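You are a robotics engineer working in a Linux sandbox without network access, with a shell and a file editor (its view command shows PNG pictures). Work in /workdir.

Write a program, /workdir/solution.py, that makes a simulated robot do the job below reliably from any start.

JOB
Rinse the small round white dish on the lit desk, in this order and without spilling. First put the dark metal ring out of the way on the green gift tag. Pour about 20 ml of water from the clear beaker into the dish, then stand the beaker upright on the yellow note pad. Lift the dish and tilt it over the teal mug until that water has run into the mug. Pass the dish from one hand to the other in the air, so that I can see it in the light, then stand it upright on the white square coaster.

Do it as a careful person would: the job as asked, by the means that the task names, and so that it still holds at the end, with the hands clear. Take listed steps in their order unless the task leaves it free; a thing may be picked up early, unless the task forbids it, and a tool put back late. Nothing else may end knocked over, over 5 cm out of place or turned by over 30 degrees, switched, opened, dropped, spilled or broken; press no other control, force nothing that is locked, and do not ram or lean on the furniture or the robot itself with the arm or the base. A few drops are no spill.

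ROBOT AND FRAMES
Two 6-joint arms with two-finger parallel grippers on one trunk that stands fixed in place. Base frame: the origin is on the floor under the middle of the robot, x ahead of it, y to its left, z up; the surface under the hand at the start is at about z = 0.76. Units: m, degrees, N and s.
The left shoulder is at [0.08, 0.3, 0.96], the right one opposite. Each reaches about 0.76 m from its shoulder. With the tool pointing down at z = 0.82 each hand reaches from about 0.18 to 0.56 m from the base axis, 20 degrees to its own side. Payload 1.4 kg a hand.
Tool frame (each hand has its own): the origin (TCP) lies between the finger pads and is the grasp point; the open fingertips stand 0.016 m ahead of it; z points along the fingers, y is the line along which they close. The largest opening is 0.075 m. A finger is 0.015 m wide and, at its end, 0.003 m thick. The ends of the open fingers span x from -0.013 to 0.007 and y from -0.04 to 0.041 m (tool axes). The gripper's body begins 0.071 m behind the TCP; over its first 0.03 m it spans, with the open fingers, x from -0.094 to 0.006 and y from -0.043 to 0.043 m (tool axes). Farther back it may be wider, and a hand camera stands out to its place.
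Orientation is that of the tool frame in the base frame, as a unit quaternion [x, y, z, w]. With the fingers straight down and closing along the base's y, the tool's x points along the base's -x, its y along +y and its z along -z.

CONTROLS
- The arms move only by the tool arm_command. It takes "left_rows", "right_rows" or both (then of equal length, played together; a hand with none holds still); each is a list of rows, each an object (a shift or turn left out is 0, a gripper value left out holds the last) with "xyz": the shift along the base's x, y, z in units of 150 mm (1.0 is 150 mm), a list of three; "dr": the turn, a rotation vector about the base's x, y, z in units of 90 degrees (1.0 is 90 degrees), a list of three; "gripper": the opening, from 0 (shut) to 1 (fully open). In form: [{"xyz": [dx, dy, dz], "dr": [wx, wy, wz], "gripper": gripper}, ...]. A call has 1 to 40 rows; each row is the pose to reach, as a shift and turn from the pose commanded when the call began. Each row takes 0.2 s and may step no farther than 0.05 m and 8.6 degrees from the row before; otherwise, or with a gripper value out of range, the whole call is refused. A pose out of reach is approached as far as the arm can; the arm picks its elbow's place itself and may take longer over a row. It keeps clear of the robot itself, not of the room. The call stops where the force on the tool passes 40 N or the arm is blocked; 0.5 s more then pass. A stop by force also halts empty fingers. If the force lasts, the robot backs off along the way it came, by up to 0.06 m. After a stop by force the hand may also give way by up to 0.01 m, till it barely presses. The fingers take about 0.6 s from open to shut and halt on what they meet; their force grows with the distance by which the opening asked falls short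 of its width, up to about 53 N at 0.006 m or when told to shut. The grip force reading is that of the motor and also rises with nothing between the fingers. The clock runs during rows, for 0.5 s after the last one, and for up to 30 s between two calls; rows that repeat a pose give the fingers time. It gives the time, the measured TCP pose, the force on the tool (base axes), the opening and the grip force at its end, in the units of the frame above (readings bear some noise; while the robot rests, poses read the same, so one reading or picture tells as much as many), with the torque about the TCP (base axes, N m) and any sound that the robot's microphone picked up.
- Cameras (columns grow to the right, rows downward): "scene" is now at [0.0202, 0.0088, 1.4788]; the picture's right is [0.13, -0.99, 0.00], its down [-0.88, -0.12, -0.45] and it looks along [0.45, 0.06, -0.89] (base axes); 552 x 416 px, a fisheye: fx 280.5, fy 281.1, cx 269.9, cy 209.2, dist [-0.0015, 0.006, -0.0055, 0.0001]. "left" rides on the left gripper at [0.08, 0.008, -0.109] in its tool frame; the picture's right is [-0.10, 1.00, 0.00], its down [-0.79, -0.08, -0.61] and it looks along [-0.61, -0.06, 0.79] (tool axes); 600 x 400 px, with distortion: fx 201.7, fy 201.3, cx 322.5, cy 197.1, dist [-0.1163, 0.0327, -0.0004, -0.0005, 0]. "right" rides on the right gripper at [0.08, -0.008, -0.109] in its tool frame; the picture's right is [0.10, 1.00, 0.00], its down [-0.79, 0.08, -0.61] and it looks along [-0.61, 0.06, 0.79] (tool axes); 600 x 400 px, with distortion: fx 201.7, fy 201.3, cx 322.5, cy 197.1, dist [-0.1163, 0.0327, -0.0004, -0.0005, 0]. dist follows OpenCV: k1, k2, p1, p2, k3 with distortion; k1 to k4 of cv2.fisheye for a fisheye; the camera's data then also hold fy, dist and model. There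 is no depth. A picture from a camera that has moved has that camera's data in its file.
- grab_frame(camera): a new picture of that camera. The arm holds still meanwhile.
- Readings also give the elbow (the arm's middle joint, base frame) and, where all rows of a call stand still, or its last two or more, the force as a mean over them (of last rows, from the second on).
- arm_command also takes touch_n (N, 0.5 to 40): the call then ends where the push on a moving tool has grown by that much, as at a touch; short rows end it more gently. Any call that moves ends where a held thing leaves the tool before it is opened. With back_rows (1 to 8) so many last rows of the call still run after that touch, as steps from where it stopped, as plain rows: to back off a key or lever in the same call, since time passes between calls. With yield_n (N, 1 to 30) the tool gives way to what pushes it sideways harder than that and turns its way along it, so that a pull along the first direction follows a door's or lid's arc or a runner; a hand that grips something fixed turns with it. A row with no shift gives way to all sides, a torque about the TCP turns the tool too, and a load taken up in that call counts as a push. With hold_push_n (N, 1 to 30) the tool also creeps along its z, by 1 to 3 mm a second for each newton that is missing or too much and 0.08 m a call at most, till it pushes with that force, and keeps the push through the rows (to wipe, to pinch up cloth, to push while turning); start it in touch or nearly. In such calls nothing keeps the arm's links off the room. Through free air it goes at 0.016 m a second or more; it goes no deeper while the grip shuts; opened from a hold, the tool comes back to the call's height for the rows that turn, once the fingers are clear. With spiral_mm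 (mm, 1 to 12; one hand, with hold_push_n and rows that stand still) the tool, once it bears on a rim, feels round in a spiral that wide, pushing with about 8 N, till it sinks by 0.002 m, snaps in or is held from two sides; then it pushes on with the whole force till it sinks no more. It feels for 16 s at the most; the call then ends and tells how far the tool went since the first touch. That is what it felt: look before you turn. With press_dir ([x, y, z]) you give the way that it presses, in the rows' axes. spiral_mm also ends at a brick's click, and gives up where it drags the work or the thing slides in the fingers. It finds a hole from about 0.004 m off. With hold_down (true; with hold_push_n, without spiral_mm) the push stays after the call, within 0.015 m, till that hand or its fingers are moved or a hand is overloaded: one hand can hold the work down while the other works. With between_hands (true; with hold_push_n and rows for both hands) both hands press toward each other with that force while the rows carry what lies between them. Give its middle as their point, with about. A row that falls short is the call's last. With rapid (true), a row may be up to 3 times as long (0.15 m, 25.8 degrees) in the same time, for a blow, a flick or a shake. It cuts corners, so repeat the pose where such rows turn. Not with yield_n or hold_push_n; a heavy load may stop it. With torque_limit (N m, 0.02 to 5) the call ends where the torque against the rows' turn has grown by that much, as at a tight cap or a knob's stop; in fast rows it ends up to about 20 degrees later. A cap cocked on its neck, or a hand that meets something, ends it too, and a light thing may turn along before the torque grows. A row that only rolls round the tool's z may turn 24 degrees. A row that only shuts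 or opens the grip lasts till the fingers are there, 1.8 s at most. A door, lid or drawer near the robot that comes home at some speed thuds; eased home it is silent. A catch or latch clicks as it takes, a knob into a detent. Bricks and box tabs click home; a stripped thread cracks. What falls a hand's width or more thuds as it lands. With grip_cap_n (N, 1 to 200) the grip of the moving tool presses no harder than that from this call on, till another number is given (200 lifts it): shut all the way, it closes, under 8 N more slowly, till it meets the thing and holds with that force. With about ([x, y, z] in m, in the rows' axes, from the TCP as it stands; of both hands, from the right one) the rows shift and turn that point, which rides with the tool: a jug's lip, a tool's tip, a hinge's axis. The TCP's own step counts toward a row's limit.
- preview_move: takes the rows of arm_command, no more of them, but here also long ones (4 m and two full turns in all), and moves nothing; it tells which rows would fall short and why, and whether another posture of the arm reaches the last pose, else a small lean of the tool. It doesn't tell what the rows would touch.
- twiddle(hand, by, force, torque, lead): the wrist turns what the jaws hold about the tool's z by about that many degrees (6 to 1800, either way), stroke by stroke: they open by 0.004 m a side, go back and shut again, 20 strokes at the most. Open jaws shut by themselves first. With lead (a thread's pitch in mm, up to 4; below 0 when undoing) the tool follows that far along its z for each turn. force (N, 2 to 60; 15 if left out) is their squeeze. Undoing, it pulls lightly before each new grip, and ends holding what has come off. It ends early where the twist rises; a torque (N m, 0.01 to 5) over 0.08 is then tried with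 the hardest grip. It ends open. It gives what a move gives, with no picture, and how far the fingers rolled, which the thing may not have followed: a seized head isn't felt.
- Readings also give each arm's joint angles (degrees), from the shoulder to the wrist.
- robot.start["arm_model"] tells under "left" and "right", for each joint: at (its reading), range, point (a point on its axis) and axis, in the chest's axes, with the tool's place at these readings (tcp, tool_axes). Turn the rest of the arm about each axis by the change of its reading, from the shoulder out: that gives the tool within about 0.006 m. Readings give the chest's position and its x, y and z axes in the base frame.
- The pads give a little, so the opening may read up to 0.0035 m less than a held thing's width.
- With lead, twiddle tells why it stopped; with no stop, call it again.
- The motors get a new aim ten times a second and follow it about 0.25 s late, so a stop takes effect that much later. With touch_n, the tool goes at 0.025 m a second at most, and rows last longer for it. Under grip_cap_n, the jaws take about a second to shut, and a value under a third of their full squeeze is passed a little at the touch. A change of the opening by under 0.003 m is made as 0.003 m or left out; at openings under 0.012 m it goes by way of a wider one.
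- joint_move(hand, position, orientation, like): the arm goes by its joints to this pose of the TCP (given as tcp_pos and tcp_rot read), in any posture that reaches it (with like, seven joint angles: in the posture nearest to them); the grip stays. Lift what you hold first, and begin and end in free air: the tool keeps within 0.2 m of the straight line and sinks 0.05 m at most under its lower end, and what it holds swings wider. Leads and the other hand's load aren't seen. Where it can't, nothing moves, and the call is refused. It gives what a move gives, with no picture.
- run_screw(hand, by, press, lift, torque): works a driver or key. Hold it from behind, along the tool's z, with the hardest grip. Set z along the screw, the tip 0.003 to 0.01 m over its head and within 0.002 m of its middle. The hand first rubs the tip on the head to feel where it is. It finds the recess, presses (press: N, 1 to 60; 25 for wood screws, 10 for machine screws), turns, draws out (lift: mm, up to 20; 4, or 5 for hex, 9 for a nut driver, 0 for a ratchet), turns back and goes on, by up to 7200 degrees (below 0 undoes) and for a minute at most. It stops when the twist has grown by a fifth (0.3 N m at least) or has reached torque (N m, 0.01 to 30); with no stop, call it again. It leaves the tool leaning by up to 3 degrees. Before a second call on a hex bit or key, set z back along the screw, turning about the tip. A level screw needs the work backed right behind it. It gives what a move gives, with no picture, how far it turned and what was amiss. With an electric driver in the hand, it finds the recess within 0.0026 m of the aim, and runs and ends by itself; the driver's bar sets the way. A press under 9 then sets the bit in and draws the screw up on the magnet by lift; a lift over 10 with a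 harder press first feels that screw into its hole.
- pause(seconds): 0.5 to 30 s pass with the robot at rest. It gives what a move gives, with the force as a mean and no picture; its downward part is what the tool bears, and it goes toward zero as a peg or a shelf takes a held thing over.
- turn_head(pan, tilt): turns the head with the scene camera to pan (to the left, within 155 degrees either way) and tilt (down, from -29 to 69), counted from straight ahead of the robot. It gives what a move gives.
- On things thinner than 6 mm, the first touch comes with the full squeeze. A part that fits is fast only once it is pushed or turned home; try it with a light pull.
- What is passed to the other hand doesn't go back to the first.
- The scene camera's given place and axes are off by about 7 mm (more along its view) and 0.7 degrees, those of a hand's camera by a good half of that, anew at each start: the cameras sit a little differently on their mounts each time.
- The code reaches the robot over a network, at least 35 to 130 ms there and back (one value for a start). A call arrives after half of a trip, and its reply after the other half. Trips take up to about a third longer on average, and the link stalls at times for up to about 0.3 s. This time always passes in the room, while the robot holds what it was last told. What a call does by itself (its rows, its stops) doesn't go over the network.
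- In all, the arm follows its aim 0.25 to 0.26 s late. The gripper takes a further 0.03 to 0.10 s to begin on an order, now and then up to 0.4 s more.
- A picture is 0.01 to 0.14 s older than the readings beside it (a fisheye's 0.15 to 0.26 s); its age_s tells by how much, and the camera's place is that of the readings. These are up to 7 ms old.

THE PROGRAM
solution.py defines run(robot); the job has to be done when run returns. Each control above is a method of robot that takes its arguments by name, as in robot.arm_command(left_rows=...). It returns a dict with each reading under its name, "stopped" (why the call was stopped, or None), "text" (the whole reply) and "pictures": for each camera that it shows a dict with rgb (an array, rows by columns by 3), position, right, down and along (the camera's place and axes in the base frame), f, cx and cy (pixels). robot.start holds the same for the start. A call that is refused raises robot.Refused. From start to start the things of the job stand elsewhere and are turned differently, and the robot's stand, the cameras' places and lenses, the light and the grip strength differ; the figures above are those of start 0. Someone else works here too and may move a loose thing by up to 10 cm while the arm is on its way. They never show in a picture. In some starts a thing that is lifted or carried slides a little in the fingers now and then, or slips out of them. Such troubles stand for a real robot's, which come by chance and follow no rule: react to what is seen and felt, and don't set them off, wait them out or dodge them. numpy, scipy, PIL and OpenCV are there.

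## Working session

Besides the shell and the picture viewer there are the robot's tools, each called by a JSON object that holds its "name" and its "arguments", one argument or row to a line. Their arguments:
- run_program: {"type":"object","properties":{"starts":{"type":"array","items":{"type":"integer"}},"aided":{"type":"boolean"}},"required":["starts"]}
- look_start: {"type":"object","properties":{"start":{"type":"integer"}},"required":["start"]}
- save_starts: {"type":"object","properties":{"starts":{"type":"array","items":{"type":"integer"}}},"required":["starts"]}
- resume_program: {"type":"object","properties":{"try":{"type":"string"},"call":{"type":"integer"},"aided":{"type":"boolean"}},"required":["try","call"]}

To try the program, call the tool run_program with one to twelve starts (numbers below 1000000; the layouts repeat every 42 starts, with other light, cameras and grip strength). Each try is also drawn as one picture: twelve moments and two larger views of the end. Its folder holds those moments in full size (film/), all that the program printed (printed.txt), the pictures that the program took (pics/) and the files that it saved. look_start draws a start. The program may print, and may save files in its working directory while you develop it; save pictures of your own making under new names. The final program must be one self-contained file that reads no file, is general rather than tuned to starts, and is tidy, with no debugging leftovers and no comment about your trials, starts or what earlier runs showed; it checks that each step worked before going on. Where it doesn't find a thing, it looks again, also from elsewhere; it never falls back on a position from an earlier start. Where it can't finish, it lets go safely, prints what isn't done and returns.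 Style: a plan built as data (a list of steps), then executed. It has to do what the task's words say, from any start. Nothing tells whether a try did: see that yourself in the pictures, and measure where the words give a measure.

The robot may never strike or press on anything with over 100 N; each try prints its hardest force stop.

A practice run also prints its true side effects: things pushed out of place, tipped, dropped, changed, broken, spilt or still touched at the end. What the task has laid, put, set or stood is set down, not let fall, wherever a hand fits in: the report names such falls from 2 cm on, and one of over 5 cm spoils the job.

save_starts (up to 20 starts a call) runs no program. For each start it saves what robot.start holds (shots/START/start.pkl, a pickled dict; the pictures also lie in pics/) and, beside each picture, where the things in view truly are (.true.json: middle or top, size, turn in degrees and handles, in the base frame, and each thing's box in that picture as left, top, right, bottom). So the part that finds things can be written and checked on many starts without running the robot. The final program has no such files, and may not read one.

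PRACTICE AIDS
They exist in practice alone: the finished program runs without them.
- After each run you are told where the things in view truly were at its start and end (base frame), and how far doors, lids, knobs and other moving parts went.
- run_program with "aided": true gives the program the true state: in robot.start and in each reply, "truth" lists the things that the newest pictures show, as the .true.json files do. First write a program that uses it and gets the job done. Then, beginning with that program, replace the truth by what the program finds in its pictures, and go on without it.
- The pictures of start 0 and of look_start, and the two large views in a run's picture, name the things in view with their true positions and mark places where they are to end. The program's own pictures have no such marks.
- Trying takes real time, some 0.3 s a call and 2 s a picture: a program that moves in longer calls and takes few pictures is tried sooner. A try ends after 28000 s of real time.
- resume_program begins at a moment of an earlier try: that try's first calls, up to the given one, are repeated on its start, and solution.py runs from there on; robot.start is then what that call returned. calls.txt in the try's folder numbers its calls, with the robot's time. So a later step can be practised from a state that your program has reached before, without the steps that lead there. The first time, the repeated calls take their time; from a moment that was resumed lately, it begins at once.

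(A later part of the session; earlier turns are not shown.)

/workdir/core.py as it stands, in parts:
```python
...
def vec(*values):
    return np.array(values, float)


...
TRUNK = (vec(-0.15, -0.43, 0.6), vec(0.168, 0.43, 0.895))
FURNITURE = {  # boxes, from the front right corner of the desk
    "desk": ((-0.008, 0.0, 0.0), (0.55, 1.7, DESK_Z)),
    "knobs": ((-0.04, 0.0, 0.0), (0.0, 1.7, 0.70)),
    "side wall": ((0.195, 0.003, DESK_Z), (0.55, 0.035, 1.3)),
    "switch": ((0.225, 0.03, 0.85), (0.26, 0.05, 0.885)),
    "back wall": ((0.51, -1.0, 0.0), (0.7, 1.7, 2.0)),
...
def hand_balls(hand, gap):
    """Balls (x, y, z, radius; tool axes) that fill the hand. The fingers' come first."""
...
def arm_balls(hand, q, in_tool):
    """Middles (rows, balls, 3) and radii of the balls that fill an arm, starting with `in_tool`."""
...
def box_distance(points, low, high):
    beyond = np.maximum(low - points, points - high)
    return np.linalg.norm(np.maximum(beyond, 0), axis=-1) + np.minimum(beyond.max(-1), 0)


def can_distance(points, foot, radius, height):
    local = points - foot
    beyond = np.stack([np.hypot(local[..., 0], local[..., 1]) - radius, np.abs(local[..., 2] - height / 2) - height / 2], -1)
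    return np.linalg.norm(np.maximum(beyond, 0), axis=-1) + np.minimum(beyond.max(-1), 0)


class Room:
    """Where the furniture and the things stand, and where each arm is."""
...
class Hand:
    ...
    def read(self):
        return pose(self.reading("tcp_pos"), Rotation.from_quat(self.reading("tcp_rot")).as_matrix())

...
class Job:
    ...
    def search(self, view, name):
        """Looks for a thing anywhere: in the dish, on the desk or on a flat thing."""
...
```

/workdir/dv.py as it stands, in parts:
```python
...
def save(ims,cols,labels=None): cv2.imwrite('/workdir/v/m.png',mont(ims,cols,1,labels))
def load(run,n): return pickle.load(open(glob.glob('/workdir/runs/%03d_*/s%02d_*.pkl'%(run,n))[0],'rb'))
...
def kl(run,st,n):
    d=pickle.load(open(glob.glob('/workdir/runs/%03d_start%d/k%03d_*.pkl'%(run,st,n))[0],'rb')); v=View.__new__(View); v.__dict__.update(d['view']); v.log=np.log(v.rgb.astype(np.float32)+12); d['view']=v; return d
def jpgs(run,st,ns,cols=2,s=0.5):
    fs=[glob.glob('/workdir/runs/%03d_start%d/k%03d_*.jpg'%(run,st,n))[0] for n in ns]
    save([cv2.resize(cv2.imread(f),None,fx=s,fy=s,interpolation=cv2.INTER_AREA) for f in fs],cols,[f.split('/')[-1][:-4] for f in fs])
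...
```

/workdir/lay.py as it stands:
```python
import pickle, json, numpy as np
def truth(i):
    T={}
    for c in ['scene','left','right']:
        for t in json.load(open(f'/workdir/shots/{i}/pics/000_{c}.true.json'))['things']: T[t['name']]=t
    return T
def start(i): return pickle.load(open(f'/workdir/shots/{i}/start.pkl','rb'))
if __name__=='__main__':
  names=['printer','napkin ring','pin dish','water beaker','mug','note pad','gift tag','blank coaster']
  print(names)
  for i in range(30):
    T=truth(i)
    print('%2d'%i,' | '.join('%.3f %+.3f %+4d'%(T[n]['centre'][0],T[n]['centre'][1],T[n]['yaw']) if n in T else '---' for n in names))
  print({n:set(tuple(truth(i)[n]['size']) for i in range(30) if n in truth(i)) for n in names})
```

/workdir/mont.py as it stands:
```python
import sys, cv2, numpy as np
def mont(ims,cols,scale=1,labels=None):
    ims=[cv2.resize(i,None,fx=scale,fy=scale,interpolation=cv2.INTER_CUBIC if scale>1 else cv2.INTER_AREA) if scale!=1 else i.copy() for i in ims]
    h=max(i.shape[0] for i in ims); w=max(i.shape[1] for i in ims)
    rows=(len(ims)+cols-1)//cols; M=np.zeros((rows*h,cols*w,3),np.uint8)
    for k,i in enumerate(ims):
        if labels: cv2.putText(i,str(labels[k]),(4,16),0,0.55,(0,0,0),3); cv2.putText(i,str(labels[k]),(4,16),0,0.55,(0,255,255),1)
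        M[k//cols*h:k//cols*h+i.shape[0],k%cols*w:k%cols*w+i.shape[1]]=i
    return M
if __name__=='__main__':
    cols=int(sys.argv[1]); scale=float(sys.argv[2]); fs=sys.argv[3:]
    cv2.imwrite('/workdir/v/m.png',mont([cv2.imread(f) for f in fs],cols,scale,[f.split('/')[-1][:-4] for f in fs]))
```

```bash
cd /workdir && cat src/p4*.py
```

```text
# ----------------------------------------------------------------------------
# The arms and what they must keep clear of
# ----------------------------------------------------------------------------

UPPER_ARM, FOREARM, WRIST_LINK, FOREARM_BEND, STRETCHED = 0.264, 0.2522, 0.074, 13.76, 0.514
WRIST_IN_TOOL = vec(-0.044, 0, -0.1663)
JOINT_LOW, JOINT_HIGH = vec(-80, -60, 22, -88, 2, -118), vec(100, 118, 175, 88, 178, 118)

TRUNK = (vec(-0.15, -0.43, 0.6), vec(0.168, 0.43, 0.895))
FURNITURE = {  # boxes, from the front right corner of the desk
    "desk": ((-0.008, 0.0, 0.0), (0.55, 1.7, DESK_Z)),
    "knobs": ((-0.04, 0.0, 0.0), (0.0, 1.7, 0.70)),
    "side wall": ((0.195, 0.003, DESK_Z), (0.55, 0.035, 1.3)),
    "switch": ((0.225, 0.03, 0.85), (0.26, 0.05, 0.885)),
    "back wall": ((0.51, -1.0, 0.0), (0.7, 1.7, 2.0)),
    "hutch": ((0.195, 0.0, 1.22), (0.55, 1.7, 2.0)),
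    "printer": ((0.255, 0.392, DESK_Z), (0.49, 0.725, 0.912)),
    "tray": ((0.047, 0.445, DESK_Z), (0.26, 0.678, 0.787)),
    "sheet": ((0.16, 0.49, 0.8), (0.26, 0.625, 0.87)),
    "screen": ((0.1, 0.85, DESK_Z), (0.55, 1.7, 1.21)),
    "side table": ((-0.3, -1.2, 0.0), (0.55, -0.1, 0.765)),
    "office things": ((0.0, -1.2, DESK_Z), (0.55, -0.28, 0.86)),
    "files": ((-0.3, -1.2, DESK_Z), (0.55, -0.55, 1.05)),
}


def shoulder(hand):
    return vec(0.06, 0.3 * MIRROR[hand], 0.96)


def arm_frames(hand, q):
    """Tool poses, and points and axes of the six joints, for rows of joint angles."""
    q, side = np.atleast_2d(q), -MIRROR[hand]
    yaw = about(UP, side * q[:, 0])

    def pitched(angle):
        return yaw @ about(EY, angle)

    link = pitched(q[:, 1] + q[:, 2] + q[:, 3])
    R = link @ about(EX, side * (q[:, 4] - 90)) @ about(UP, side * q[:, 5])
    upper = shoulder(hand) + 0.02 * yaw[:, :, 0]
    elbow = upper + UPPER_ARM * pitched(q[:, 1])[:, :, 2]
    lower = elbow + FOREARM * pitched(q[:, 1] + q[:, 2] - FOREARM_BEND)[:, :, 2]
    wrist = lower + WRIST_LINK * link[:, :, 2]
    points = np.stack([upper - 0.02 * yaw[:, :, 0], upper, elbow, lower, wrist, wrist], 1)
    axes = np.stack([side * yaw[:, :, 2]] + [yaw[:, :, 1]] * 3 + [side * link[:, :, 0], side * R[:, :, 2]], 1)
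    return pose(wrist - R @ WRIST_IN_TOOL, R), points, axes


def joints_for(hand, poses):
    """Joint angles for tool poses, and the degrees or mm left to the nearest limit (below 0: out of reach)."""
    poses, side = np.asarray(poses).reshape(-1, 4, 4), -MIRROR[hand]
    R = poses[:, :3, :3]
    wrist = poses[:, :3, 3] + R @ WRIST_IN_TOOL - shoulder(hand)
    yaw = np.degrees(np.arctan2(wrist[:, 1], wrist[:, 0]))
    M = about(UP, -yaw) @ R
    swing = -np.degrees(np.arcsin(np.clip(M[:, 1, 2], -1, 1)))
    pitch = np.arctan2(M[:, 0, 2], M[:, 2, 2]) % (2 * np.pi)
    roll = np.degrees(np.arctan2(M[:, 1, 0], M[:, 1, 1]))
    out = np.hypot(wrist[:, 0], wrist[:, 1]) - 0.02 - WRIST_LINK * np.sin(pitch)
    high = wrist[:, 2] - WRIST_LINK * np.cos(pitch)
    cosine = (out ** 2 + high ** 2 - UPPER_ARM ** 2 - FOREARM ** 2) / (2 * UPPER_ARM * FOREARM)
    bend = np.arccos(np.clip(cosine, *np.cos(np.radians(vec(JOINT_HIGH[2] - 1, JOINT_LOW[2] + 1) - FOREARM_BEND))))
    lift = np.degrees(np.arctan2(out, high) - np.arctan2(FOREARM * np.sin(bend), UPPER_ARM + FOREARM * np.cos(bend)))
    elbow = np.degrees(bend) + FOREARM_BEND
    q = np.c_[side * yaw, lift, elbow, np.degrees(pitch) - lift - elbow, 90 + side * swing, side * roll]
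    slack = np.minimum(q - JOINT_LOW, JOINT_HIGH - q).min(1)
    return q, np.minimum(slack, 1000 * (STRETCHED - np.hypot(out, high)))


def hand_balls(hand, gap):
    """Balls (x, y, z, radius; tool axes) that fill the hand. The fingers' come first."""
    finger = [(0.001, 0.002, 0.012, 0.005), (-0.009, 0.002, 0.011, 0.005), (0.0, 0.004, -0.008, 0.006),
              (-0.024, 0.004, -0.007, 0.006), (-0.004, 0.009, -0.033, 0.011), (-0.024, 0.009, -0.033, 0.011),
              (-0.044, 0.008, -0.033, 0.009), (-0.008, 0.014, -0.056, 0.015), (-0.04, 0.014, -0.056, 0.015),
              (-0.072, 0.012, -0.056, 0.013)]
    balls = [(x, side * (gap / 2 + y), z, r) for x, y, z, r in finger for side in (1, -1)]
    balls += [(x, y, -0.086, 0.018) for x in (-0.01, -0.044, -0.078) for y in (-0.031, 0, 0.031)]
    balls += [(-0.044, 0, -0.115, 0.035), (-0.044, 0, -0.145, 0.035)]
    balls += [(x, 0, -0.133, 0.013) for x in (0.005, 0.035, 0.06)] + [(0.087, 0.008 * MIRROR[hand], -0.118, 0.021)]
    return np.array(balls)


FINGER_BALLS, TIP_BALLS = 20, 8


def load_balls(name, in_tool):
    foot, top, height = ROUND[name]
    rings = [circle(foot + (top - foot) * s - 0.002, 0.002 + s * (height - 0.004), FULL_TURN[::4])
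             for s in np.linspace(0, 1, 2 + int(height / 0.035))]
    points = carry(in_tool, np.vstack(rings))
    return np.c_[points, np.full(len(points), 0.003)]


def arm_balls(hand, q, in_tool):
    """Middles (rows, balls, 3) and radii of the balls that fill an arm, starting with `in_tool`."""
    T, points, axes = arm_frames(hand, q)
    upper, elbow, lower, wrist = (points[:, i] for i in (1, 2, 3, 4))
    knee = elbow + 0.06 * unit(np.cross(lower - elbow, axes[:, 2])) + 0.06 * (lower - elbow)
    links = [(wrist + MIRROR[hand] * out * axes[:, 4], 0.039) for out in (0, 0.04, 0.072)] + [(lower, 0.045), (elbow, 0.055)]
    links += [(knee + (lower - knee) * s, 0.042) for s in (0, 0.2, 0.4, 0.6, 0.8)]
    links += [(upper + (elbow - upper) * s, 0.042) for s in (0.5, 0.75)]
    middles = np.einsum("kij,nj->kni", T[:, :3, :3], in_tool[:, :3]) + T[:, None, :3, 3]
    return (np.concatenate([middles, np.stack([m for m, _ in links], 1)], 1),
            np.r_[in_tool[:, 3], [r for _, r in links]])


def box_distance(points, low, high):
    beyond = np.maximum(low - points, points - high)
    return np.linalg.norm(np.maximum(beyond, 0), axis=-1) + np.minimum(beyond.max(-1), 0)


def can_distance(points, foot, radius, height):
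    local = points - foot
    beyond = np.stack([np.hypot(local[..., 0], local[..., 1]) - radius, np.abs(local[..., 2] - height / 2) - height / 2], -1)
    return np.linalg.norm(np.maximum(beyond, 0), axis=-1) + np.minimum(beyond.max(-1), 0)


class Room:
    """Where the furniture and the things stand, and where each arm is."""

    def __init__(self):
        self.corner = None
        self.things = {}
        self.handle = None
        self.arms = {}
        self.whim = np.zeros(12)  # shifts the liking for poses, so that a new attempt goes another way

    def place(self, name):
        return self.things[name][:3, 3].copy()

    def stands_on(self, name, support):
        if name not in self.things or support not in self.things:
            return False
        off_middle = carry(inverse(self.things[support]), self.place(name))[:2]
        return bool((np.abs(off_middle) < spare_room(name, support) + 0.009).all())

    def supposing(self, **changes):
        """A copy without the arms and with some things elsewhere (None: lifted off the desk)."""
        other = Room()
        other.corner, other.handle, other.whim = self.corner, self.handle, self.whim
        other.things = {name: T for name, T in {**self.things, **changes}.items() if T is not None}
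        return other

    def clearance(self, hand, q, gap, load=None, target=(), low=False, partner=False):
        """Least distance from the arm and its load to anything else, for rows of joint angles.

        Fingers and load may touch the `target` things; with `low`, fingertips and load may come
        near the desk top; with `partner`, near the other hand.
        """
        balls = hand_balls(hand, gap)
        index = np.arange(len(balls))
        working, lowest = index < FINGER_BALLS, index < TIP_BALLS
        if load is not None:
            carried = load_balls(*load)
            balls = np.vstack([balls, carried])
            working, lowest = (np.r_[flags, np.ones(len(carried), bool)] for flags in (working, lowest))
        middles, radii = arm_balls(hand, q, balls)
        working, lowest = (np.r_[flags, np.zeros(len(radii) - len(flags), bool)] for flags in (working, lowest))
        distance = box_distance(middles, *TRUNK)
        of_hand = slice(len(balls))
        distance[:, of_hand] = np.minimum(distance[:, of_hand], can_distance(middles[:, of_hand], shoulder(hand) - 0.11 * UP, 0.06, 0.15))
        for name, (near, far) in FURNITURE.items():
            d = box_distance(middles, self.corner + near, self.corner + far)
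            distance = np.minimum(distance, d + (lowest * 0.03 if low and name == "desk" else 0))
        for name, T in self.things.items():
            if name in ROUND:
                d = can_distance(middles, T[:3, 3], *ROUND[name][1:])
            elif name == "pad":
                d = box_distance(carry(inverse(T), middles), flat_corners(name)[2] * vec(1, 1, 0), flat_corners(name)[0])
            else:
                continue
            if name == "mug":
                d = np.minimum(d, self.handle_distance(middles))
            distance = np.minimum(distance, np.where(working & (name in target), 1.0, d))
        for other, (other_middles, other_radii) in self.arms.items():
            if other != hand:
                squares = (middles ** 2).sum(-1)[..., None] + (other_middles ** 2).sum(-1) - 2 * middles @ other_middles.T
                d = (np.sqrt(np.maximum(squares, 0)) - other_radii).min(-1)
                distance = np.minimum(distance, d + (0.005 if partner else -0.01))
        return (distance - radii).min(1)

    def handle_distance(self, points):
        foot = self.place("mug") + 0.02 * UP
        if self.handle is None:
            return can_distance(points, foot, 0.078, 0.068)
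        return np.minimum(*[can_distance(points, foot + r * heading_vec(self.handle), 0.014, 0.068) for r in (0.048, 0.066)])


def leg_poses(hand, A, B, level):
    """Poses from A to B: on a straight line if `level`, else as the joints turn evenly."""
    shift, rotation = difference(A, B)
    if level:
        n = int(max(np.linalg.norm(shift) / 0.012, np.linalg.norm(rotation) / 4)) + 1
        shares = np.arange(1, n + 1) / n
        return pose(A[:3, 3] + np.outer(shares, shift), about(rotation, shares) @ A[:3, :3])
    qa, qb = joints_for(hand, [A, B])[0]
    n = int(max(np.linalg.norm(shift) / 0.012, np.abs(qb - qa).max() / 3)) + 1
    return arm_frames(hand, qa + np.outer(np.arange(1, n + 1) / n, qb - qa))[0]


def find_path(room, hand, start, goal, gap, load=None, level=False, wanted=0.03, **near):
    """The best of several ways from start to goal, and the least room that it leaves."""
    rng = np.random.default_rng(0)
    at_ends = room.clearance(hand, joints_for(hand, [start, goal])[0], gap, load, **near)

    def judged(stops):
        stops = [start] + stops + [goal]
        if len(stops) > 2 and joints_for(hand, stops[1:-1])[1].min() < 3:
            return None
        path = np.concatenate([leg_poses(hand, a, b, level) for a, b in zip(stops, stops[1:])])
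        q, slack = joints_for(hand, path)
        if slack.min() < min(0.0, joints_for(hand, [start, goal])[1].min()) - 1 or np.abs(np.diff(q, axis=0)).max(initial=0) > 25:
            return None
        steps = np.linalg.norm(np.diff(np.vstack([start[None, :3, 3], path[:, :3, 3]]), axis=0), axis=1)
        gone = np.cumsum(steps)
        needed = np.minimum(wanted, np.minimum(at_ends[0] + 0.25 * gone, at_ends[1] + 0.25 * (gone[-1] - gone)))
        free = room.clearance(hand, q, gap, load, **near)
        lack = max((needed - free).max() - 0.002, 0)
        return 40 * lack + gone[-1] + 0.002 * len(path), lack, path, free.min()

    def drawn_in(T, back, rise):
        inward = unit((shoulder(hand) - T[:3, 3]) * vec(1, 1, 0))
        return shifted(T, back * inward + rise * UP)

    ways = [[]]
    for back, rise in itertools.product((0.0, 0.05, 0.11), (0.04, 0.08, 0.13)):
        a, b = drawn_in(start, back, rise), drawn_in(goal, back, rise)
        ways += [[a], [b], [a, b], [drawn_in(between(start, goal, 0.5), back, rise)]]
    best = judged([])
    for attempt in range(5):
        if best is not None and best[1] == 0:
            break
        found = [f for f in map(judged, ways) if f is not None] + ([best] if best else [])
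        best = min(found, key=lambda f: f[0], default=None)
        ways = [[shifted(drawn_in(T, rng.uniform(0, 0.2), rng.uniform(0, 0.2)), rng.normal(0, 0.03, 3))
                 for T in ([start, goal] if i % 3 else [start, between(start, goal, 0.5), goal])] for i in range(40)]
    return (None, -1.0) if best is None else best[2:]
```

```bash
cd /workdir && awk '/k024_left_tag/{f=1} f' runs/029_start42/log.txt | grep -v "^plan\|^survey .*score [01]\.[5-9]\|^left_\|^right_" | cut -c1-260 | head -32; python -c "
from dv import *
jpgs(29,42,[19,20,21,23,24,25],2,0.55)"
```

```text
  > k024_left_tag
spot left tag score 1.00 off [ 6.8 -0.5 -5.3] sd [0.4 0.2 0.4]
set down ring [-0.0083 -0.0014  0.0072] 21.0 (array([[16.9894, 72.9022, 36.4325, 27.8722, 94.3491,  3.2834]]), array([7.8655]))
path left free 0.012
drive left 102.3 to [0.6875 0.1306 0.8303] off [-0.4 -0.7  1.4] [-0.1 -0.2  0. ] bias [ 0.07  0.05 -0.34  0.32  0.31  0.01] gap 0.034
  > k025_left_held
held left ring score 0.81 moved [0. 0. 0.] [0. 0. 0.] gap 0.034
look left turn [ 0.15 -0.13 -0.1 ] sd [0.17 0.36 0.23] doubt 0.6 True
  > k026_left_tag
spot left tag score 1.00 off [12.4 -0.1 -1.7] sd [0.6 0.2 0.4]
  > k027_left_held
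held left ring score 0.85 moved [0. 0. 0.] [0. 0. 0.] gap 0.0337
look left turn [ 0.02 -0.28 -0.14] sd [0.16 0.36 0.22] doubt 0.6 True
  > k028_left_tag
spot left tag score 1.00 off [12.3 -0.2 -1.5] sd [0.6 0.2 0.4]
moved tag
!! call 61 arm_command stopped in row 6 (left hand): the force on the tool passed its limit at 40 N (the readings are from after the stop); the commanded pose is now the measured one None clock: 109.2 / left_tcp_pos: [0.684, 0.1201, 0.817] / left_tcp_rot: [0.0
SHORT [-13.9  -0.2   4.1] [0.6 2.3 0.2] q [[17. 79. 23. 35. 94.  3.]
 [17. 75. 30. 35. 95.  3.]] clock: 109.2

SETBACK put the ring on the gift tag the left arm was stopped: stopped in row 6 (left hand): the force on the tool passed its limit at 40 N (the readings are from after the stop); the commanded pose is now the measured one
!! call 62 arm_command stopped in row 5 (left hand): the force on the tool passed its limit at 40 N (the readings are from after the stop); the commanded pose is now the measured one None clock: 110.7 / left_tcp_pos: [0.6723, 0.1238, 0.8218] / left_tcp_rot: [0
SHORT [-11.6   2.6 -36.5] [0.9 3.6 0.1] q [[17. 73. 23. 42. 95.  3.]
 [17. 74. 29. 39. 95.  3.]] clock: 110.7
SETBACK put the ring on the gift tag the left arm was stopped: stopped in row 5 (left hand): the force on the tool passed its limit at 40 N (the readings are from after the stop); the commanded pose is now the measured one
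!! call 63 arm_command stopped in row 6 (left hand): the force on the tool passed its limit at 40 N (the readings are from after the stop); the commanded pose is now the measured one None clock: 112.4 / left_tcp_pos: [0.6576, 0.1276, 0.8192] / left_tcp_rot: [0
SHORT [-14.8   2.7 -37. ] [ 1.   4.2 -0.1] q [[17. 73. 23. 46. 95.  3.]
 [17. 73. 30. 43. 94.  3.]] clock: 112.4
SETBACK put the ring on the gift tag the left arm was stopped: stopped in row 6 (left hand): the force on the tool passed its limit at 40 N (the readings are from after the stop); the commanded pose is now the measured one
!! call 64 arm_command stopped in row 6 (left hand): the force on the tool passed its limit at 40 N (the readings are from after the stop); the commanded pose is now the measured one None clock: 114.0 / left_tcp_pos: [0.64, 0.1328, 0.826] / left_tcp_rot: [0.10
SHORT [-17.6   4.1 -28.8] [1.3 4.7 0.2] q [[17. 72. 23. 50. 95.  3.]
 [17. 72. 29. 50. 95.  3.]] clock: 114.0
```

View /workdir/v/m.png

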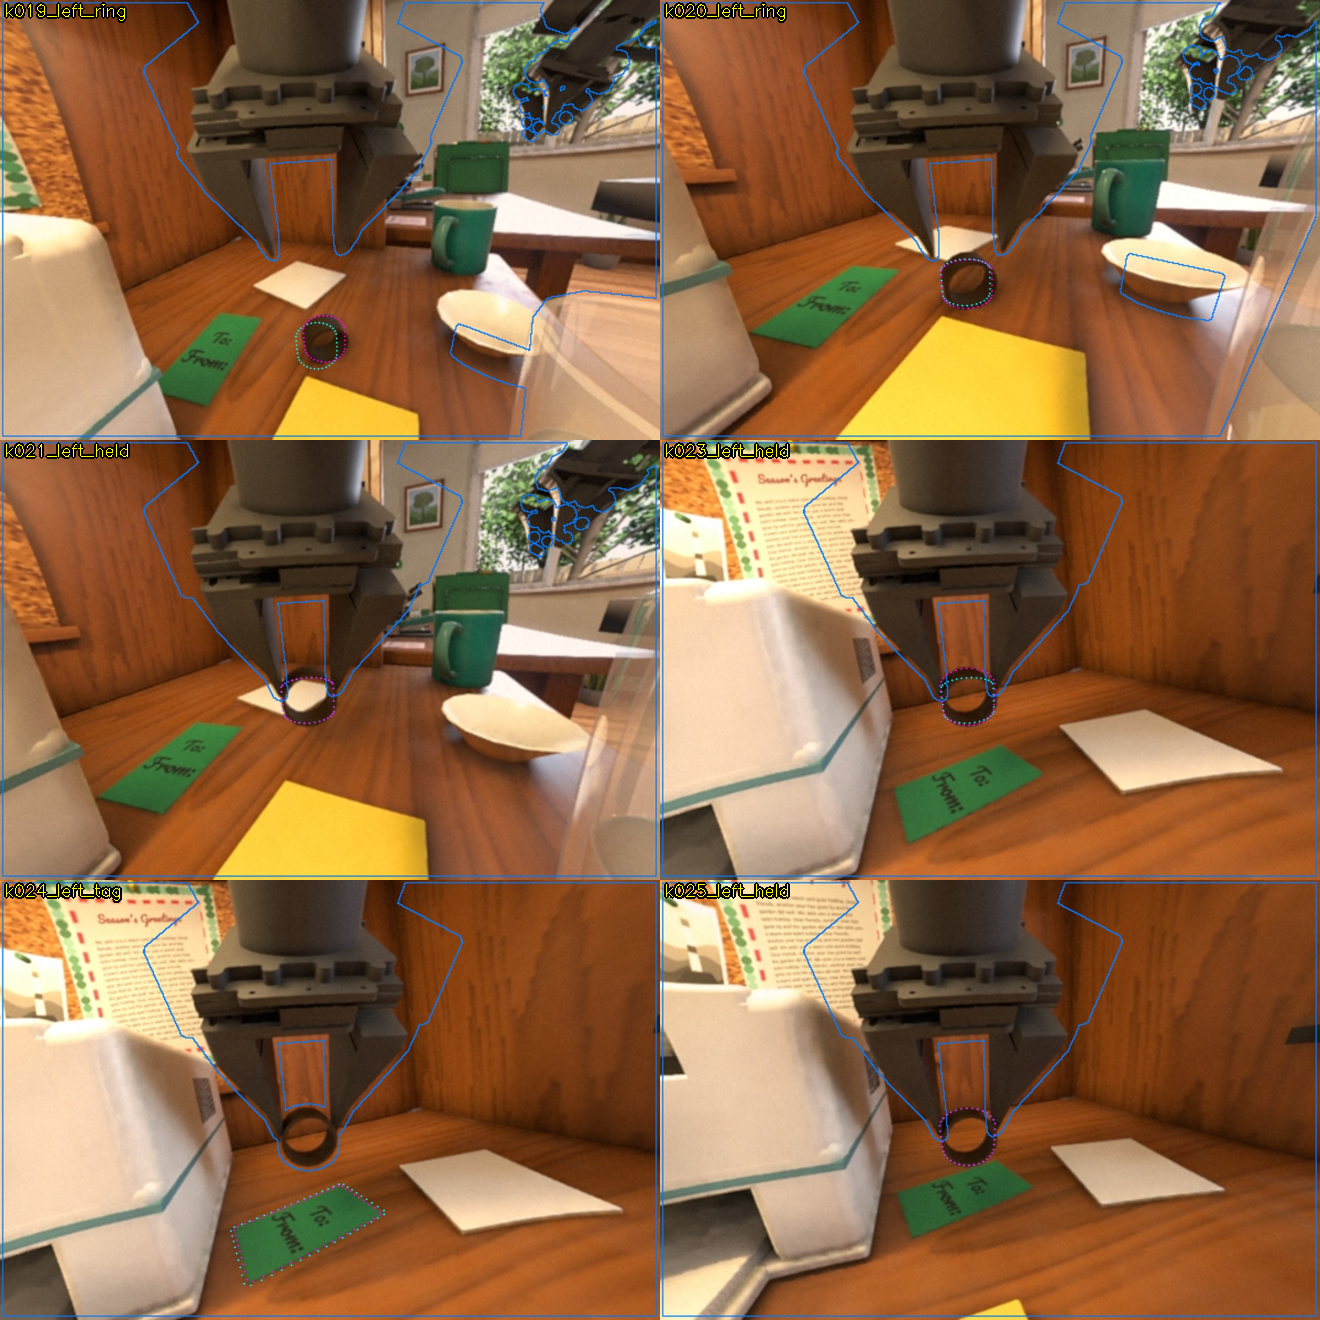

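```bash
cd /workdir && grep "^!!" runs/029_start42/log.txt | sed 's/ \/ right_tcp.*//' | sed 's/the force on the tool passed.*None//' | cut -c1-420; sed -n 55,75p runs/029_start42/calls.txt | cut -c1-200; python - <<'P'
from dv import *
import re
d=kl(29,42,28); room=Room(); room.corner=vec(.397,-.195,0); room.things=d['hand']['things']
print({k:v[:3,3] for k,v in room.things.items()})
for l in open('runs/029_start42/log.txt'):
    if l.startswith('!!'):
        q=np.array(re.search(r'left_joint angles: \[(.*?)\]',l)[1].split(','),float)[[0,1,3,4,5,6]]
        m,r=arm_balls('left',q,hand_balls('left',.034)); 
        db=can_distance(m[0],vec(.47,.17,.76),.036,.11)-r; dp=box_distance(m[0],room.corner+FURNITURE['printer'][0],room.corner+FURNITURE['printer'][1])-r
        dt=box_distance(m[0],*TRUNK)-r
        print(q,'beaker %.3f ball %d'%(db.min(),db.argmin()),m[0][db.argmin()],'printer %.3f %d'%(dp.min(),dp.argmin()),'trunk %.3f'%dt.min(), len(r))
P
```

```text
!! call 61 arm_command stopped in row 6 (left hand):  clock: 109.2 / left_tcp_pos: [0.684, 0.1201, 0.817] / left_tcp_rot: [0.097, 0.932, -0.025, 0.347] / left_force: [3.7, -1.5, -0.9] / left_ft_torque: [0.02, 0.05, 0.03] / left_finger_gap: 0.034 / left_finger_force: 46.8 / left_joint angles: [17.0, 74.6, 0.0, 29.7, 35.2, 94.6, 3.4] / left_elbow: [0.322, 0.2201, 1.03]
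!! call 62 arm_command stopped in row 5 (left hand):  clock: 110.7 / left_tcp_pos: [0.6723, 0.1238, 0.8218] / left_tcp_rot: [0.099, 0.941, -0.02, 0.324] / left_force: [13.9, -4.9, -1.4] / left_ft_torque: [0.03, 0.09, 0.03] / left_finger_gap: 0.034 / left_finger_force: 46.8 / left_joint angles: [17.0, 73.6, 0.0, 29.2, 39.6, 94.5, 3.4] / left_elbow: [0.321, 0.22, 1.0351]
!! call 63 arm_command stopped in row 6 (left hand):  clock: 112.4 / left_tcp_pos: [0.6576, 0.1276, 0.8192] / left_tcp_rot: [0.103, 0.95, -0.015, 0.294] / left_force: [11.6, -3.6, -0.3] / left_ft_torque: [0.0, 0.06, 0.02] / left_finger_gap: 0.034 / left_finger_force: 46.8 / left_joint angles: [17.0, 72.6, 0.0, 30.2, 43.1, 94.5, 3.4] / left_elbow: [0.3199, 0.2201, 1.039]
!! call 64 arm_command stopped in row 6 (left hand):  clock: 114.0 / left_tcp_pos: [0.64, 0.1328, 0.826] / left_tcp_rot: [0.105, 0.96, -0.008, 0.259] / left_force: [-1.3, 0.5, -0.1] / left_ft_torque: [0.0, 0.09, 0.0] / left_finger_gap: 0.034 / left_finger_force: 46.2 / left_joint angles: [17.1, 71.9, 0.0, 28.7, 49.7, 94.5, 3.4] / left_elbow: [0.3191, 0.2201, 1.0421]
!! call 65 arm_command stopped in row 6 (left hand):  clock: 115.6 / left_tcp_pos: [0.6309, 0.1362, 0.8258] / left_tcp_rot: [0.107, 0.965, -0.004, 0.24] / left_force: [-3.4, 1.3, -1.3] / left_ft_torque: [0.02, -0.07, 0.01] / left_finger_gap: 0.034 / left_finger_force: 45.8 / left_joint angles: [17.1, 71.5, 0.0, 28.7, 52.3, 94.6, 3.3] / left_elbow: [0.319, 0.221, 1.0439]
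!! call 66 arm_command stopped in row 6 (left hand):  clock: 117.2 / left_tcp_pos: [0.61, 0.1429, 0.8199] / left_tcp_rot: [0.11, 0.974, 0.005, 0.197] / left_force: [-6.9, 2.0, -3.5] / left_ft_torque: [0.03, 0.09, -0.01] / left_finger_gap: 0.0337 / left_finger_force: 45.6 / left_joint angles: [17.0, 70.9, 0.0, 30.0, 56.7, 94.6, 3.3] / left_elbow: [0.3182, 0.2211, 1.0461]
!! call 67 arm_command stopped in row 5 (left hand):  clock: 118.8 / left_tcp_pos: [0.5997, 0.1466, 0.8217] / left_tcp_rot: [0.111, 0.978, 0.009, 0.175] / left_force: [-0.9, -0.6, -3.4] / left_ft_torque: [0.0, 0.03, 0.04] / left_finger_gap: 0.0337 / left_finger_force: 46.4 / left_joint angles: [17.0, 71.4, 0.0, 28.3, 60.7, 94.6, 3.2] / left_elbow: [0.3181, 0.2209, 1.044]
!! call 68 arm_command stopped in row 5 (left hand):  clock: 120.4 / left_tcp_pos: [0.5814, 0.1507, 0.8196] / left_tcp_rot: [0.115, 0.984, 0.015, 0.138] / left_force: [-7.9, 2.5, -5.3] / left_ft_torque: [0.0, 0.01, 0.0] / left_finger_gap: 0.0337 / left_finger_force: 46.0 / left_joint angles: [17.1, 71.0, 0.0, 29.0, 64.7, 94.6, 3.3] / left_elbow: [0.3178, 0.221, 1.0461]
!! call 69 arm_command stopped in row 3 (left hand):  clock: 121.5 / left_tcp_pos: [0.5774, 0.152, 0.8185] / left_tcp_rot: [0.114, 0.985, 0.017, 0.129] / left_force: [12.4, -3.7, -1.1] / left_ft_torque: [0.01, 0.08, 0.0] / left_finger_gap: 0.0337 / left_finger_force: 45.7 / left_joint angles: [17.1, 71.1, 0.0, 28.9, 65.8, 94.6, 3.3] / left_elbow: [0.3178, 0.221, 1.0451]
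!! call 70 arm_command stopped in row 5 (left hand):  clock: 123.0 / left_tcp_pos: [0.5666, 0.1548, 0.8271] / left_tcp_rot: [0.118, 0.987, 0.022, 0.11] / left_force: [12.2, -4.7, -0.7] / left_ft_torque: [-0.09, 0.01, 0.08] / left_finger_gap: 0.0337 / left_finger_force: 46.5 / left_joint angles: [17.2, 70.5, 0.0, 28.1, 69.4, 94.6, 3.1] / left_elbow: [0.3171, 0.22, 1.048]
!! call 71 arm_command stopped in row 5 (left hand):  clock: 124.8 / left_tcp_pos: [0.5514, 0.1606, 0.8163] / left_tcp_rot: [0.12, 0.99, 0.027, 0.074] / left_force: [-15.6, 5.3, -5.5] / left_ft_torque: [0.0, -0.08, 0.01] / left_finger_gap: 0.0337 / left_finger_force: 46.6 / left_joint angles: [17.1, 71.1, 0.0, 29.4, 71.7, 94.5, 2.9] / left_elbow: [0.318, 0.2209, 1.0462]
55 102.3 s arm_command
56 103.9 s pause
57 104.0 s grab_frame
58 105.7 s pause
59 107.2 s pause
60 107.3 s grab_frame
61 109.2 s arm_command
62 110.7 s arm_command
63 112.4 s arm_command
64 114.0 s arm_command
65 115.6 s arm_command
66 117.2 s arm_command
67 118.8 s arm_command
68 120.4 s arm_command
69 121.5 s arm_command
70 123.0 s arm_command
71 124.8 s arm_command
{'mug': array([ 0.4697, -0.1284,  0.76  ]), 'dish': array([0.4664, 0.0344, 0.76  ]), 'beaker': array([0.4709, 0.1739, 0.76  ]), 'pad': array([0.5646, 0.1673, 0.76  ]), 'tag': array([0.6996, 0.1318, 0.76  ]), 'coaster': array([ 0.6766, -0.0101,  0.76  ])}
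[17.  74.6 29.7 35.2 94.6  3.4] beaker 0.020 ball 34 [0.5453 0.1559 0.8496] printer 0.021 22 trunk 0.063 47
[17.  73.6 29.2 39.6 94.5  3.4] beaker 0.009 ball 34 [0.5355 0.1588 0.8619] printer 0.022 22 trunk 0.065 47
[17.  72.6 30.2 43.1 94.5  3.4] beaker -0.003 ball 34 [0.5239 0.1624 0.8685] printer 0.021 25 trunk 0.067 47
[17.1 71.9 28.7 49.7 94.5  3.4] beaker -0.006 ball 34 [0.5097 0.1658 0.8848] printer 0.022 25 trunk 0.068 47
[17.1 71.5 28.7 52.3 94.6  3.3] beaker -0.000 ball 34 [0.5029 0.1683 0.8905] printer 0.021 16 trunk 0.069 47
[17.  70.9 30.  56.7 94.6  3.3] beaker 0.005 ball 34 [0.4883 0.1736 0.8961] printer 0.022 16 trunk 0.070 47
[17.  71.4 28.3 60.7 94.6  3.2] beaker 0.012 ball 34 [0.4812 0.176  0.903 ] printer 0.022 28 trunk 0.069 47
[17.1 71.  29.  64.7 94.6  3.3] beaker 0.019 ball 34 [0.4693 0.1786 0.9101] printer 0.021 28 trunk 0.070 47
[17.1 71.1 28.9 65.8 94.6  3.3] beaker 0.020 ball 34 [0.4667 0.1794 0.9115] printer 0.021 28 trunk 0.070 47
[17.2 70.5 28.1 69.4 94.6  3.1] beaker 0.033 ball 34 [0.4598 0.1812 0.9241] printer 0.025 28 trunk 0.071 47
[17.1 71.1 29.4 71.7 94.5  2.9] beaker 0.030 ball 34 [0.4516 0.1849 0.9211] printer 0.025 28 trunk 0.070 47
```

```bash
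cd /workdir && python - <<'P'
import glob,re,numpy as np
out=[]
for f in sorted(glob.glob('runs/02[2-8]_*/log.txt')):
    t=open(f).read()
    for m in re.finditer(r'set down (\w+) .*?array\(\[\[(.*?)\]\]\), array\(\[(.*?)\]\)',t):
        q=np.array(m[2].split(','),float)
        if q[2]<40: out.append((q[2],f.split('/')[1],m[1],float(m[3])))
for o in sorted(out): print('%.1f %s %s %.1f'%o)
import pickle
s=pickle.load(open(glob.glob('shots/*/start.pkl')[0],'rb'))
print([ (j['at'],j['range']) for j in s['arm_model']['left']['joints']] if 'joints' in s['arm_model']['left'] else s['arm_model']['left'])
P
python -c "
from dv import *
import cv2,glob
fs=[sorted(glob.glob('runs/029_start%d/k*_left_held.jpg'%s)) for s in (45,50,55,60,65)]
import pickle
ims=[];lab=[]
for s,f in zip((45,50,55,60,65),fs):
    for x in f:
        d=pickle.load(open(x[:-3]+'pkl','rb'))
        if d['items'][0][0]=='beaker': ims.append(cv2.resize(cv2.imread(x),None,fx=.4,fy=.4,interpolation=cv2.INTER_AREA)); lab.append('%d %s'%(s,x[-18:-4])); break
x=sorted(glob.glob('runs/028_start23/k031*.jpg'))[0]; ims.append(cv2.resize(cv2.imread(x),None,fx=.4,fy=.4,interpolation=cv2.INTER_AREA)); lab.append('normal')
save(ims,3,lab)"
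```

```text
35.3 028_start26 dish 5.1
36.1 028_start22 beaker 7.6
37.6 028_start26 dish 5.1
{'at': [0.18, 26.65, 0.0, 93.24, 59.61, 89.62, -0.24], 'range': [[-148.0, 173.0], [-88.0, 118.0], [0.0, 0.0], [2.0, 175.0], [-88.0, 88.0], [2.0, 178.0], [-118.0, 118.0]], 'point': [[0.06, 0.3, -0.0409], [0.08, 0.2999, 0.0], [0.08, 0.2999, 0.0], [0.1984, 0.2995, 0.2359], [0.4407, 0.2988, 0.1659], [0.4809, 0.2987, 0.0922], [0.4417, 0.2985, 0.0566]], 'axis': [[0.0, 0.0, -1.0], [0.0032, 1.0, 0.0], [0.0, 0.0, 0.0], [0.0032, 1.0, 0.0], [0.0032, 1.0, 0.0], [1.0, -0.0032, 0.0087], [-0.0086, 0.0066, 0.9999]], 'slides': [False, False, False, False, False, False, False], 'tcp': [0.3988, 0.298, -0.0748], 'tool_axes': [[-0.9999, 0.0073, -0.0087], [0.0074, 1.0, -0.0065], [0.0086, -0.0066, -0.9999]]}
```

View /workdir/v/m.png

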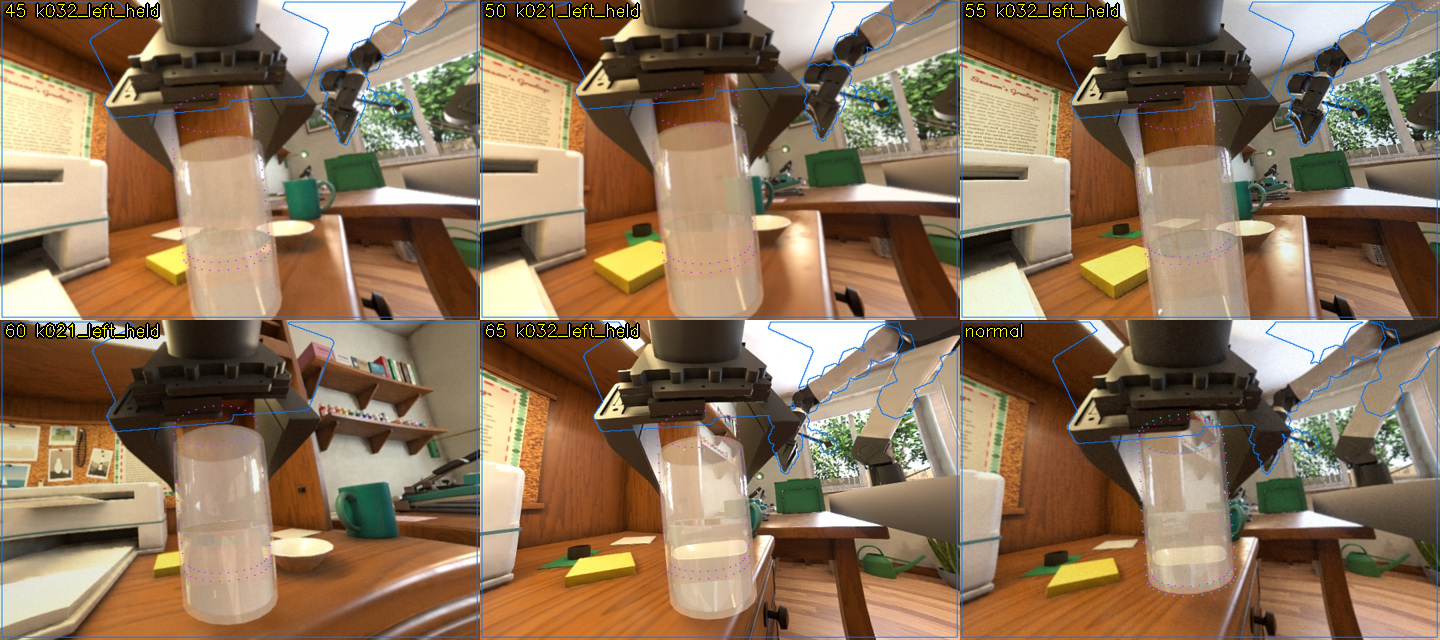

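```bash
cd /workdir && sed -n 60,125p src/p3*.py; sed -n '/^class Outline/,$p' src/p2*.py
```

```text
    radius_at_eye = foot + (top - foot) * eye[2] / height
    half = np.arccos(np.clip(radius_at_eye / np.hypot(eye[0], eye[1]), -0.98, 0.98))
    sweep = np.linspace(-0.9, 0.9, 15)
    near, far = facing + half * sweep, facing + np.pi + (np.pi - half) * sweep
    middle = UP * height / 2
    edges = [Outline.polyline(np.array([circle(foot, 0, a), circle(top, height, a)]), middle, *look, step=height / 14 if height > 0.05 else 0.005)
             for a in (facing - half, facing + half)]
    edges.append(Outline.arc(foot, 0.004 * (name == "mug"), near if eye[2] > 0 else far, middle, *look))
    if name == "beaker" and near_by:
        edges.append(Outline.arc(foot - GLASS, GLASS_FLOOR, near if eye[2] > 0 else far, middle, "pale", 0.1))
        if eye[2] < 0.8 * height:
            edges.append(Outline.arc(top - GLASS, height, far[2:-2], 0.02 * UP, "white", 0.12))
    if name == "mug":
        edges.append(Outline.arc(top, height, far if eye[2] > height else near, middle, "pale", 0.4))
    else:
        edges.append(Outline.arc(top, height, far if eye[2] > height else near, middle, *look))
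    return edges


# ----------------------------------------------------------------------------
# The hands as their own cameras see them (tool axes; the right hand mirrors the left)
# ----------------------------------------------------------------------------

HANDS = ("left", "right")
MIRROR = {"left": 1, "right": -1}
WIDEST = 0.075
FINGER_Z = vec(0.014, 0.003, -0.009, -0.022, -0.037, -0.050, -0.058)
FINGERS = {  # side: thickness at FINGER_Z, x of the back at the root, set-off of the inner edge at both ends
    1: (vec(0.0025, 0.0044, 0.0060, 0.0106, 0.0166, 0.0212, 0.0212), 0.0072, vec(0.0001, 0.0018)),
    -1: (vec(0.0032, 0.0056, 0.0082, 0.0144, 0.0215, 0.0278, 0.0282), 0.0020, vec(0.0007, 0.0023)),
}


def finger_edges(hand, gap):
    """For each finger its side, its outer edge and its inner edge."""
    for side, (thickness, root_x, set_off) in FINGERS.items():
        side *= MIRROR[hand]
        outer = np.c_[np.interp(FINGER_Z, (-0.058, 0.016), (root_x, 0.0052)), side * (gap / 2 + thickness), FINGER_Z]
        inner = np.c_[(-0.011, -0.048), side * (gap / 2 + set_off), (0.014, -0.03)]
        yield side, outer, inner


def finger_outlines(hand, gap):
    outlines = []
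    for side, outer, inner in finger_edges(hand, gap):
        face = side * gap / 2
        outlines += [Outline.polyline(outer, vec(-0.01, face, -0.04), "dark", 0.3, step=0.003),
                     Outline.polyline(inner, vec(0, face + side * 0.01, -0.03), "dark", 0.3, step=0.003),
                     Outline([[0.0052, face + side * 0.0012, 0.016]] * 4, [EY] * 4, EY * face, "dark", 0.3)]
    return outlines


def hide_hand(view, T, hand, gap, fingers=True, margin=3):
    """Covers the gripper, whose tool frame is at T, in a view."""
    for side, outer, inner in finger_edges(hand, gap) if fingers else ():
        root = [[x, side * (gap / 2 + t), -0.066] for x in (0.004, -0.085) for t in (0, 0.027)]
        view.hide(carry(T, np.vstack([outer[:3], inner, [[0.005, side * gap / 2, 0.016]]])), margin)
        view.hide(carry(T, np.vstack([outer[2:], inner[1:], root])), margin)
    view.hide(carry(T, grid((0.003, -0.09), (-0.048, 0.048), (-0.066, -0.095))), margin)
    view.hide(carry(T, grid((0.007, -0.01), MIRROR[hand] * (gap / 2 + vec(-0.039, 0.02)), (-0.063, -0.07))), margin)
    view.hide(carry(T, grid((-0.015, -0.07), (-0.03, 0.03), (-0.095, -0.15))), margin)
class Outline:
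    """Points on the edges of a thing, with the edges' direction and a point on their inner side."""

    def __init__(self, points, tangents, inner, shade, contrast):
        self.points, self.tangents = np.asarray(points, float), unit(np.asarray(tangents, float))
        self.inner = np.broadcast_to(inner, self.points.shape)
        self.shade, self.contrast = shade, contrast

    @classmethod
    def polyline(cls, corners, inner, shade, contrast, step=0.004):
        points, tangents = [], []
        for a, b in zip(corners[:-1], corners[1:]):
            n = max(int(round(np.linalg.norm(b - a) / step)), 1)
            points += [a + (b - a) * (i + 0.5) / n for i in range(n)]
            tangents += [b - a] * n
        return cls(points, tangents, inner, shade, contrast)

    @classmethod
    def arc(cls, radius, z, angles, inner, shade, contrast):
        return cls(circle(radius, z, angles), circle(1, 0, np.asarray(angles) + np.pi / 2), inner, shade, contrast)

    def carried(self, T):
        return Outline(carry(T, self.points), self.tangents @ T[:3, :3].T, carry(T, self.inner), self.shade, self.contrast)

    def drawn(self, view, T):
        """Pixels and outward normals with the thing at pose T."""
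        uv = view.pixels(carry(T, self.points))
        along = unit(view.pixels(carry(T, self.points + 5e-4 * self.tangents)) - uv)
        normals = np.stack([along[:, 1], -along[:, 0]], -1)
        outward = ((uv - view.pixels(carry(T, self.inner))) * normals).sum(1)
        return uv, normals * np.where(outward < 0, -1, 1)[:, None]


def edge_support(view, outline, uv, normals, width):
    """From 0 to 1: how clearly the shade falls off outward at these pixels."""
    image = view.shade(outline.shade)
    fall = view.sample(image, uv - width * normals) - view.sample(image, uv + width * normals)
    return np.clip(fall / outline.contrast, -0.3, 1.0), view.visible(uv)


def search_outline(view, outlines, T, shifts, width=2.0):
    """Scores each of the shifts (base axes) of a thing that is near pose T."""
    total, count, whole = 0.0, 0.0, 0
    for outline in outlines:
        normals = outline.drawn(view, T)[1]
        uv = view.pixels(carry(T, outline.points) + shifts[:, None])
        support, seen = edge_support(view, outline, uv, normals, width)
        total, count, whole = total + (support * seen).sum(1), count + seen.sum(1), whole + len(normals)
    return total / (count + 0.2 * (whole - count) + 1)


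def edge_offsets(view, outline, uv, normals, reach):
    """How far along each normal the nearest fitting edge lies, and a weight for each."""
    steps = span(reach + 1.5, 0.5)
    along = normals[:, ::-1] * vec(1, -1)
    places = uv[:, None] + steps[None, :, None] * normals[:, None]
    image = view.shade(outline.shade)
    profile = sum(view.sample(image, places + s * along[:, None]) for s in (-1, 0, 1)) / 3
    fall = profile[:, :-4] - profile[:, 4:]
    steps = steps[2:-2]
    peak = (fall[:, 1:-1] >= fall[:, :-2]) & (fall[:, 1:-1] > fall[:, 2:])
    merit = np.where(peak, np.minimum(fall[:, 1:-1], 2 * outline.contrast), 0) * np.exp(-0.5 * (steps[1:-1] / reach) ** 2)
    k, rows = merit.argmax(1) + 1, np.arange(len(uv))
    before, top, after = fall[rows, k - 1], fall[rows, k], fall[rows, k + 1]
    offset = steps[k] + np.clip(0.25 * (after - before) / np.maximum(2 * top - before - after, 1e-6), -0.5, 0.5)
    weight = np.clip(top / (0.6 * outline.contrast), 0, 1) ** 2 * (merit.max(1) > 0)
    return offset, weight * view.visible(uv + offset[:, None] * normals)


def fit_outline(views, outlines_for, T, doubt, reaches=(4, 3, 2, 1.5, 1.5)):
    """Refines a thing's pose. `doubt` holds the prior's spread in shift and turn (base axes).

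    Gives the pose, the share of the visible outline that lies on a fitting edge, and the covariance.
    """
    doubt = np.maximum(np.asarray(doubt, float), 1e-7)
    nudges = np.diag([2e-4] * 3 + [0.2] * 3)
    prior = T

    def moved(by):
        return pose(T[:3, 3] + by[:3], turn(by[3:]) @ T[:3, :3])

    for reach in reaches:
        rows, offsets, weights, seen = [], [], [], 0
        for view in views:
            for outline in outlines_for(carry(inverse(T), view.eye)):
                uv, normals = outline.drawn(view, T)
                offset, weight = edge_offsets(view, outline, uv, normals, reach)
                rows.append(np.stack([((view.pixels(carry(moved(n), outline.points)) - uv) * normals).sum(1) / n.sum()
                                      for n in nudges], 1))
                offsets.append(offset)
                weights.append(weight)
                seen += view.visible(uv).sum()
        J, offset, weight = np.vstack(rows), np.concatenate(offsets), np.concatenate(weights)
        away, step = np.concatenate(difference(prior, T)), np.zeros(6)
        for _ in range(4):
            w = weight / (1 + ((offset - J @ step) / (0.4 * reach)) ** 2) / 0.8 ** 2
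            H = (J.T * w) @ J + np.diag(doubt ** -2)
            step = np.linalg.solve(H, (J.T * w) @ offset - away / doubt ** 2)
        T = moved(step)
    fitting = (weight * (np.abs(offset - J @ step) < 1.0)).sum()
    return T, float(fitting / max(seen, 0.3 * len(offset))), np.linalg.inv(H)
```

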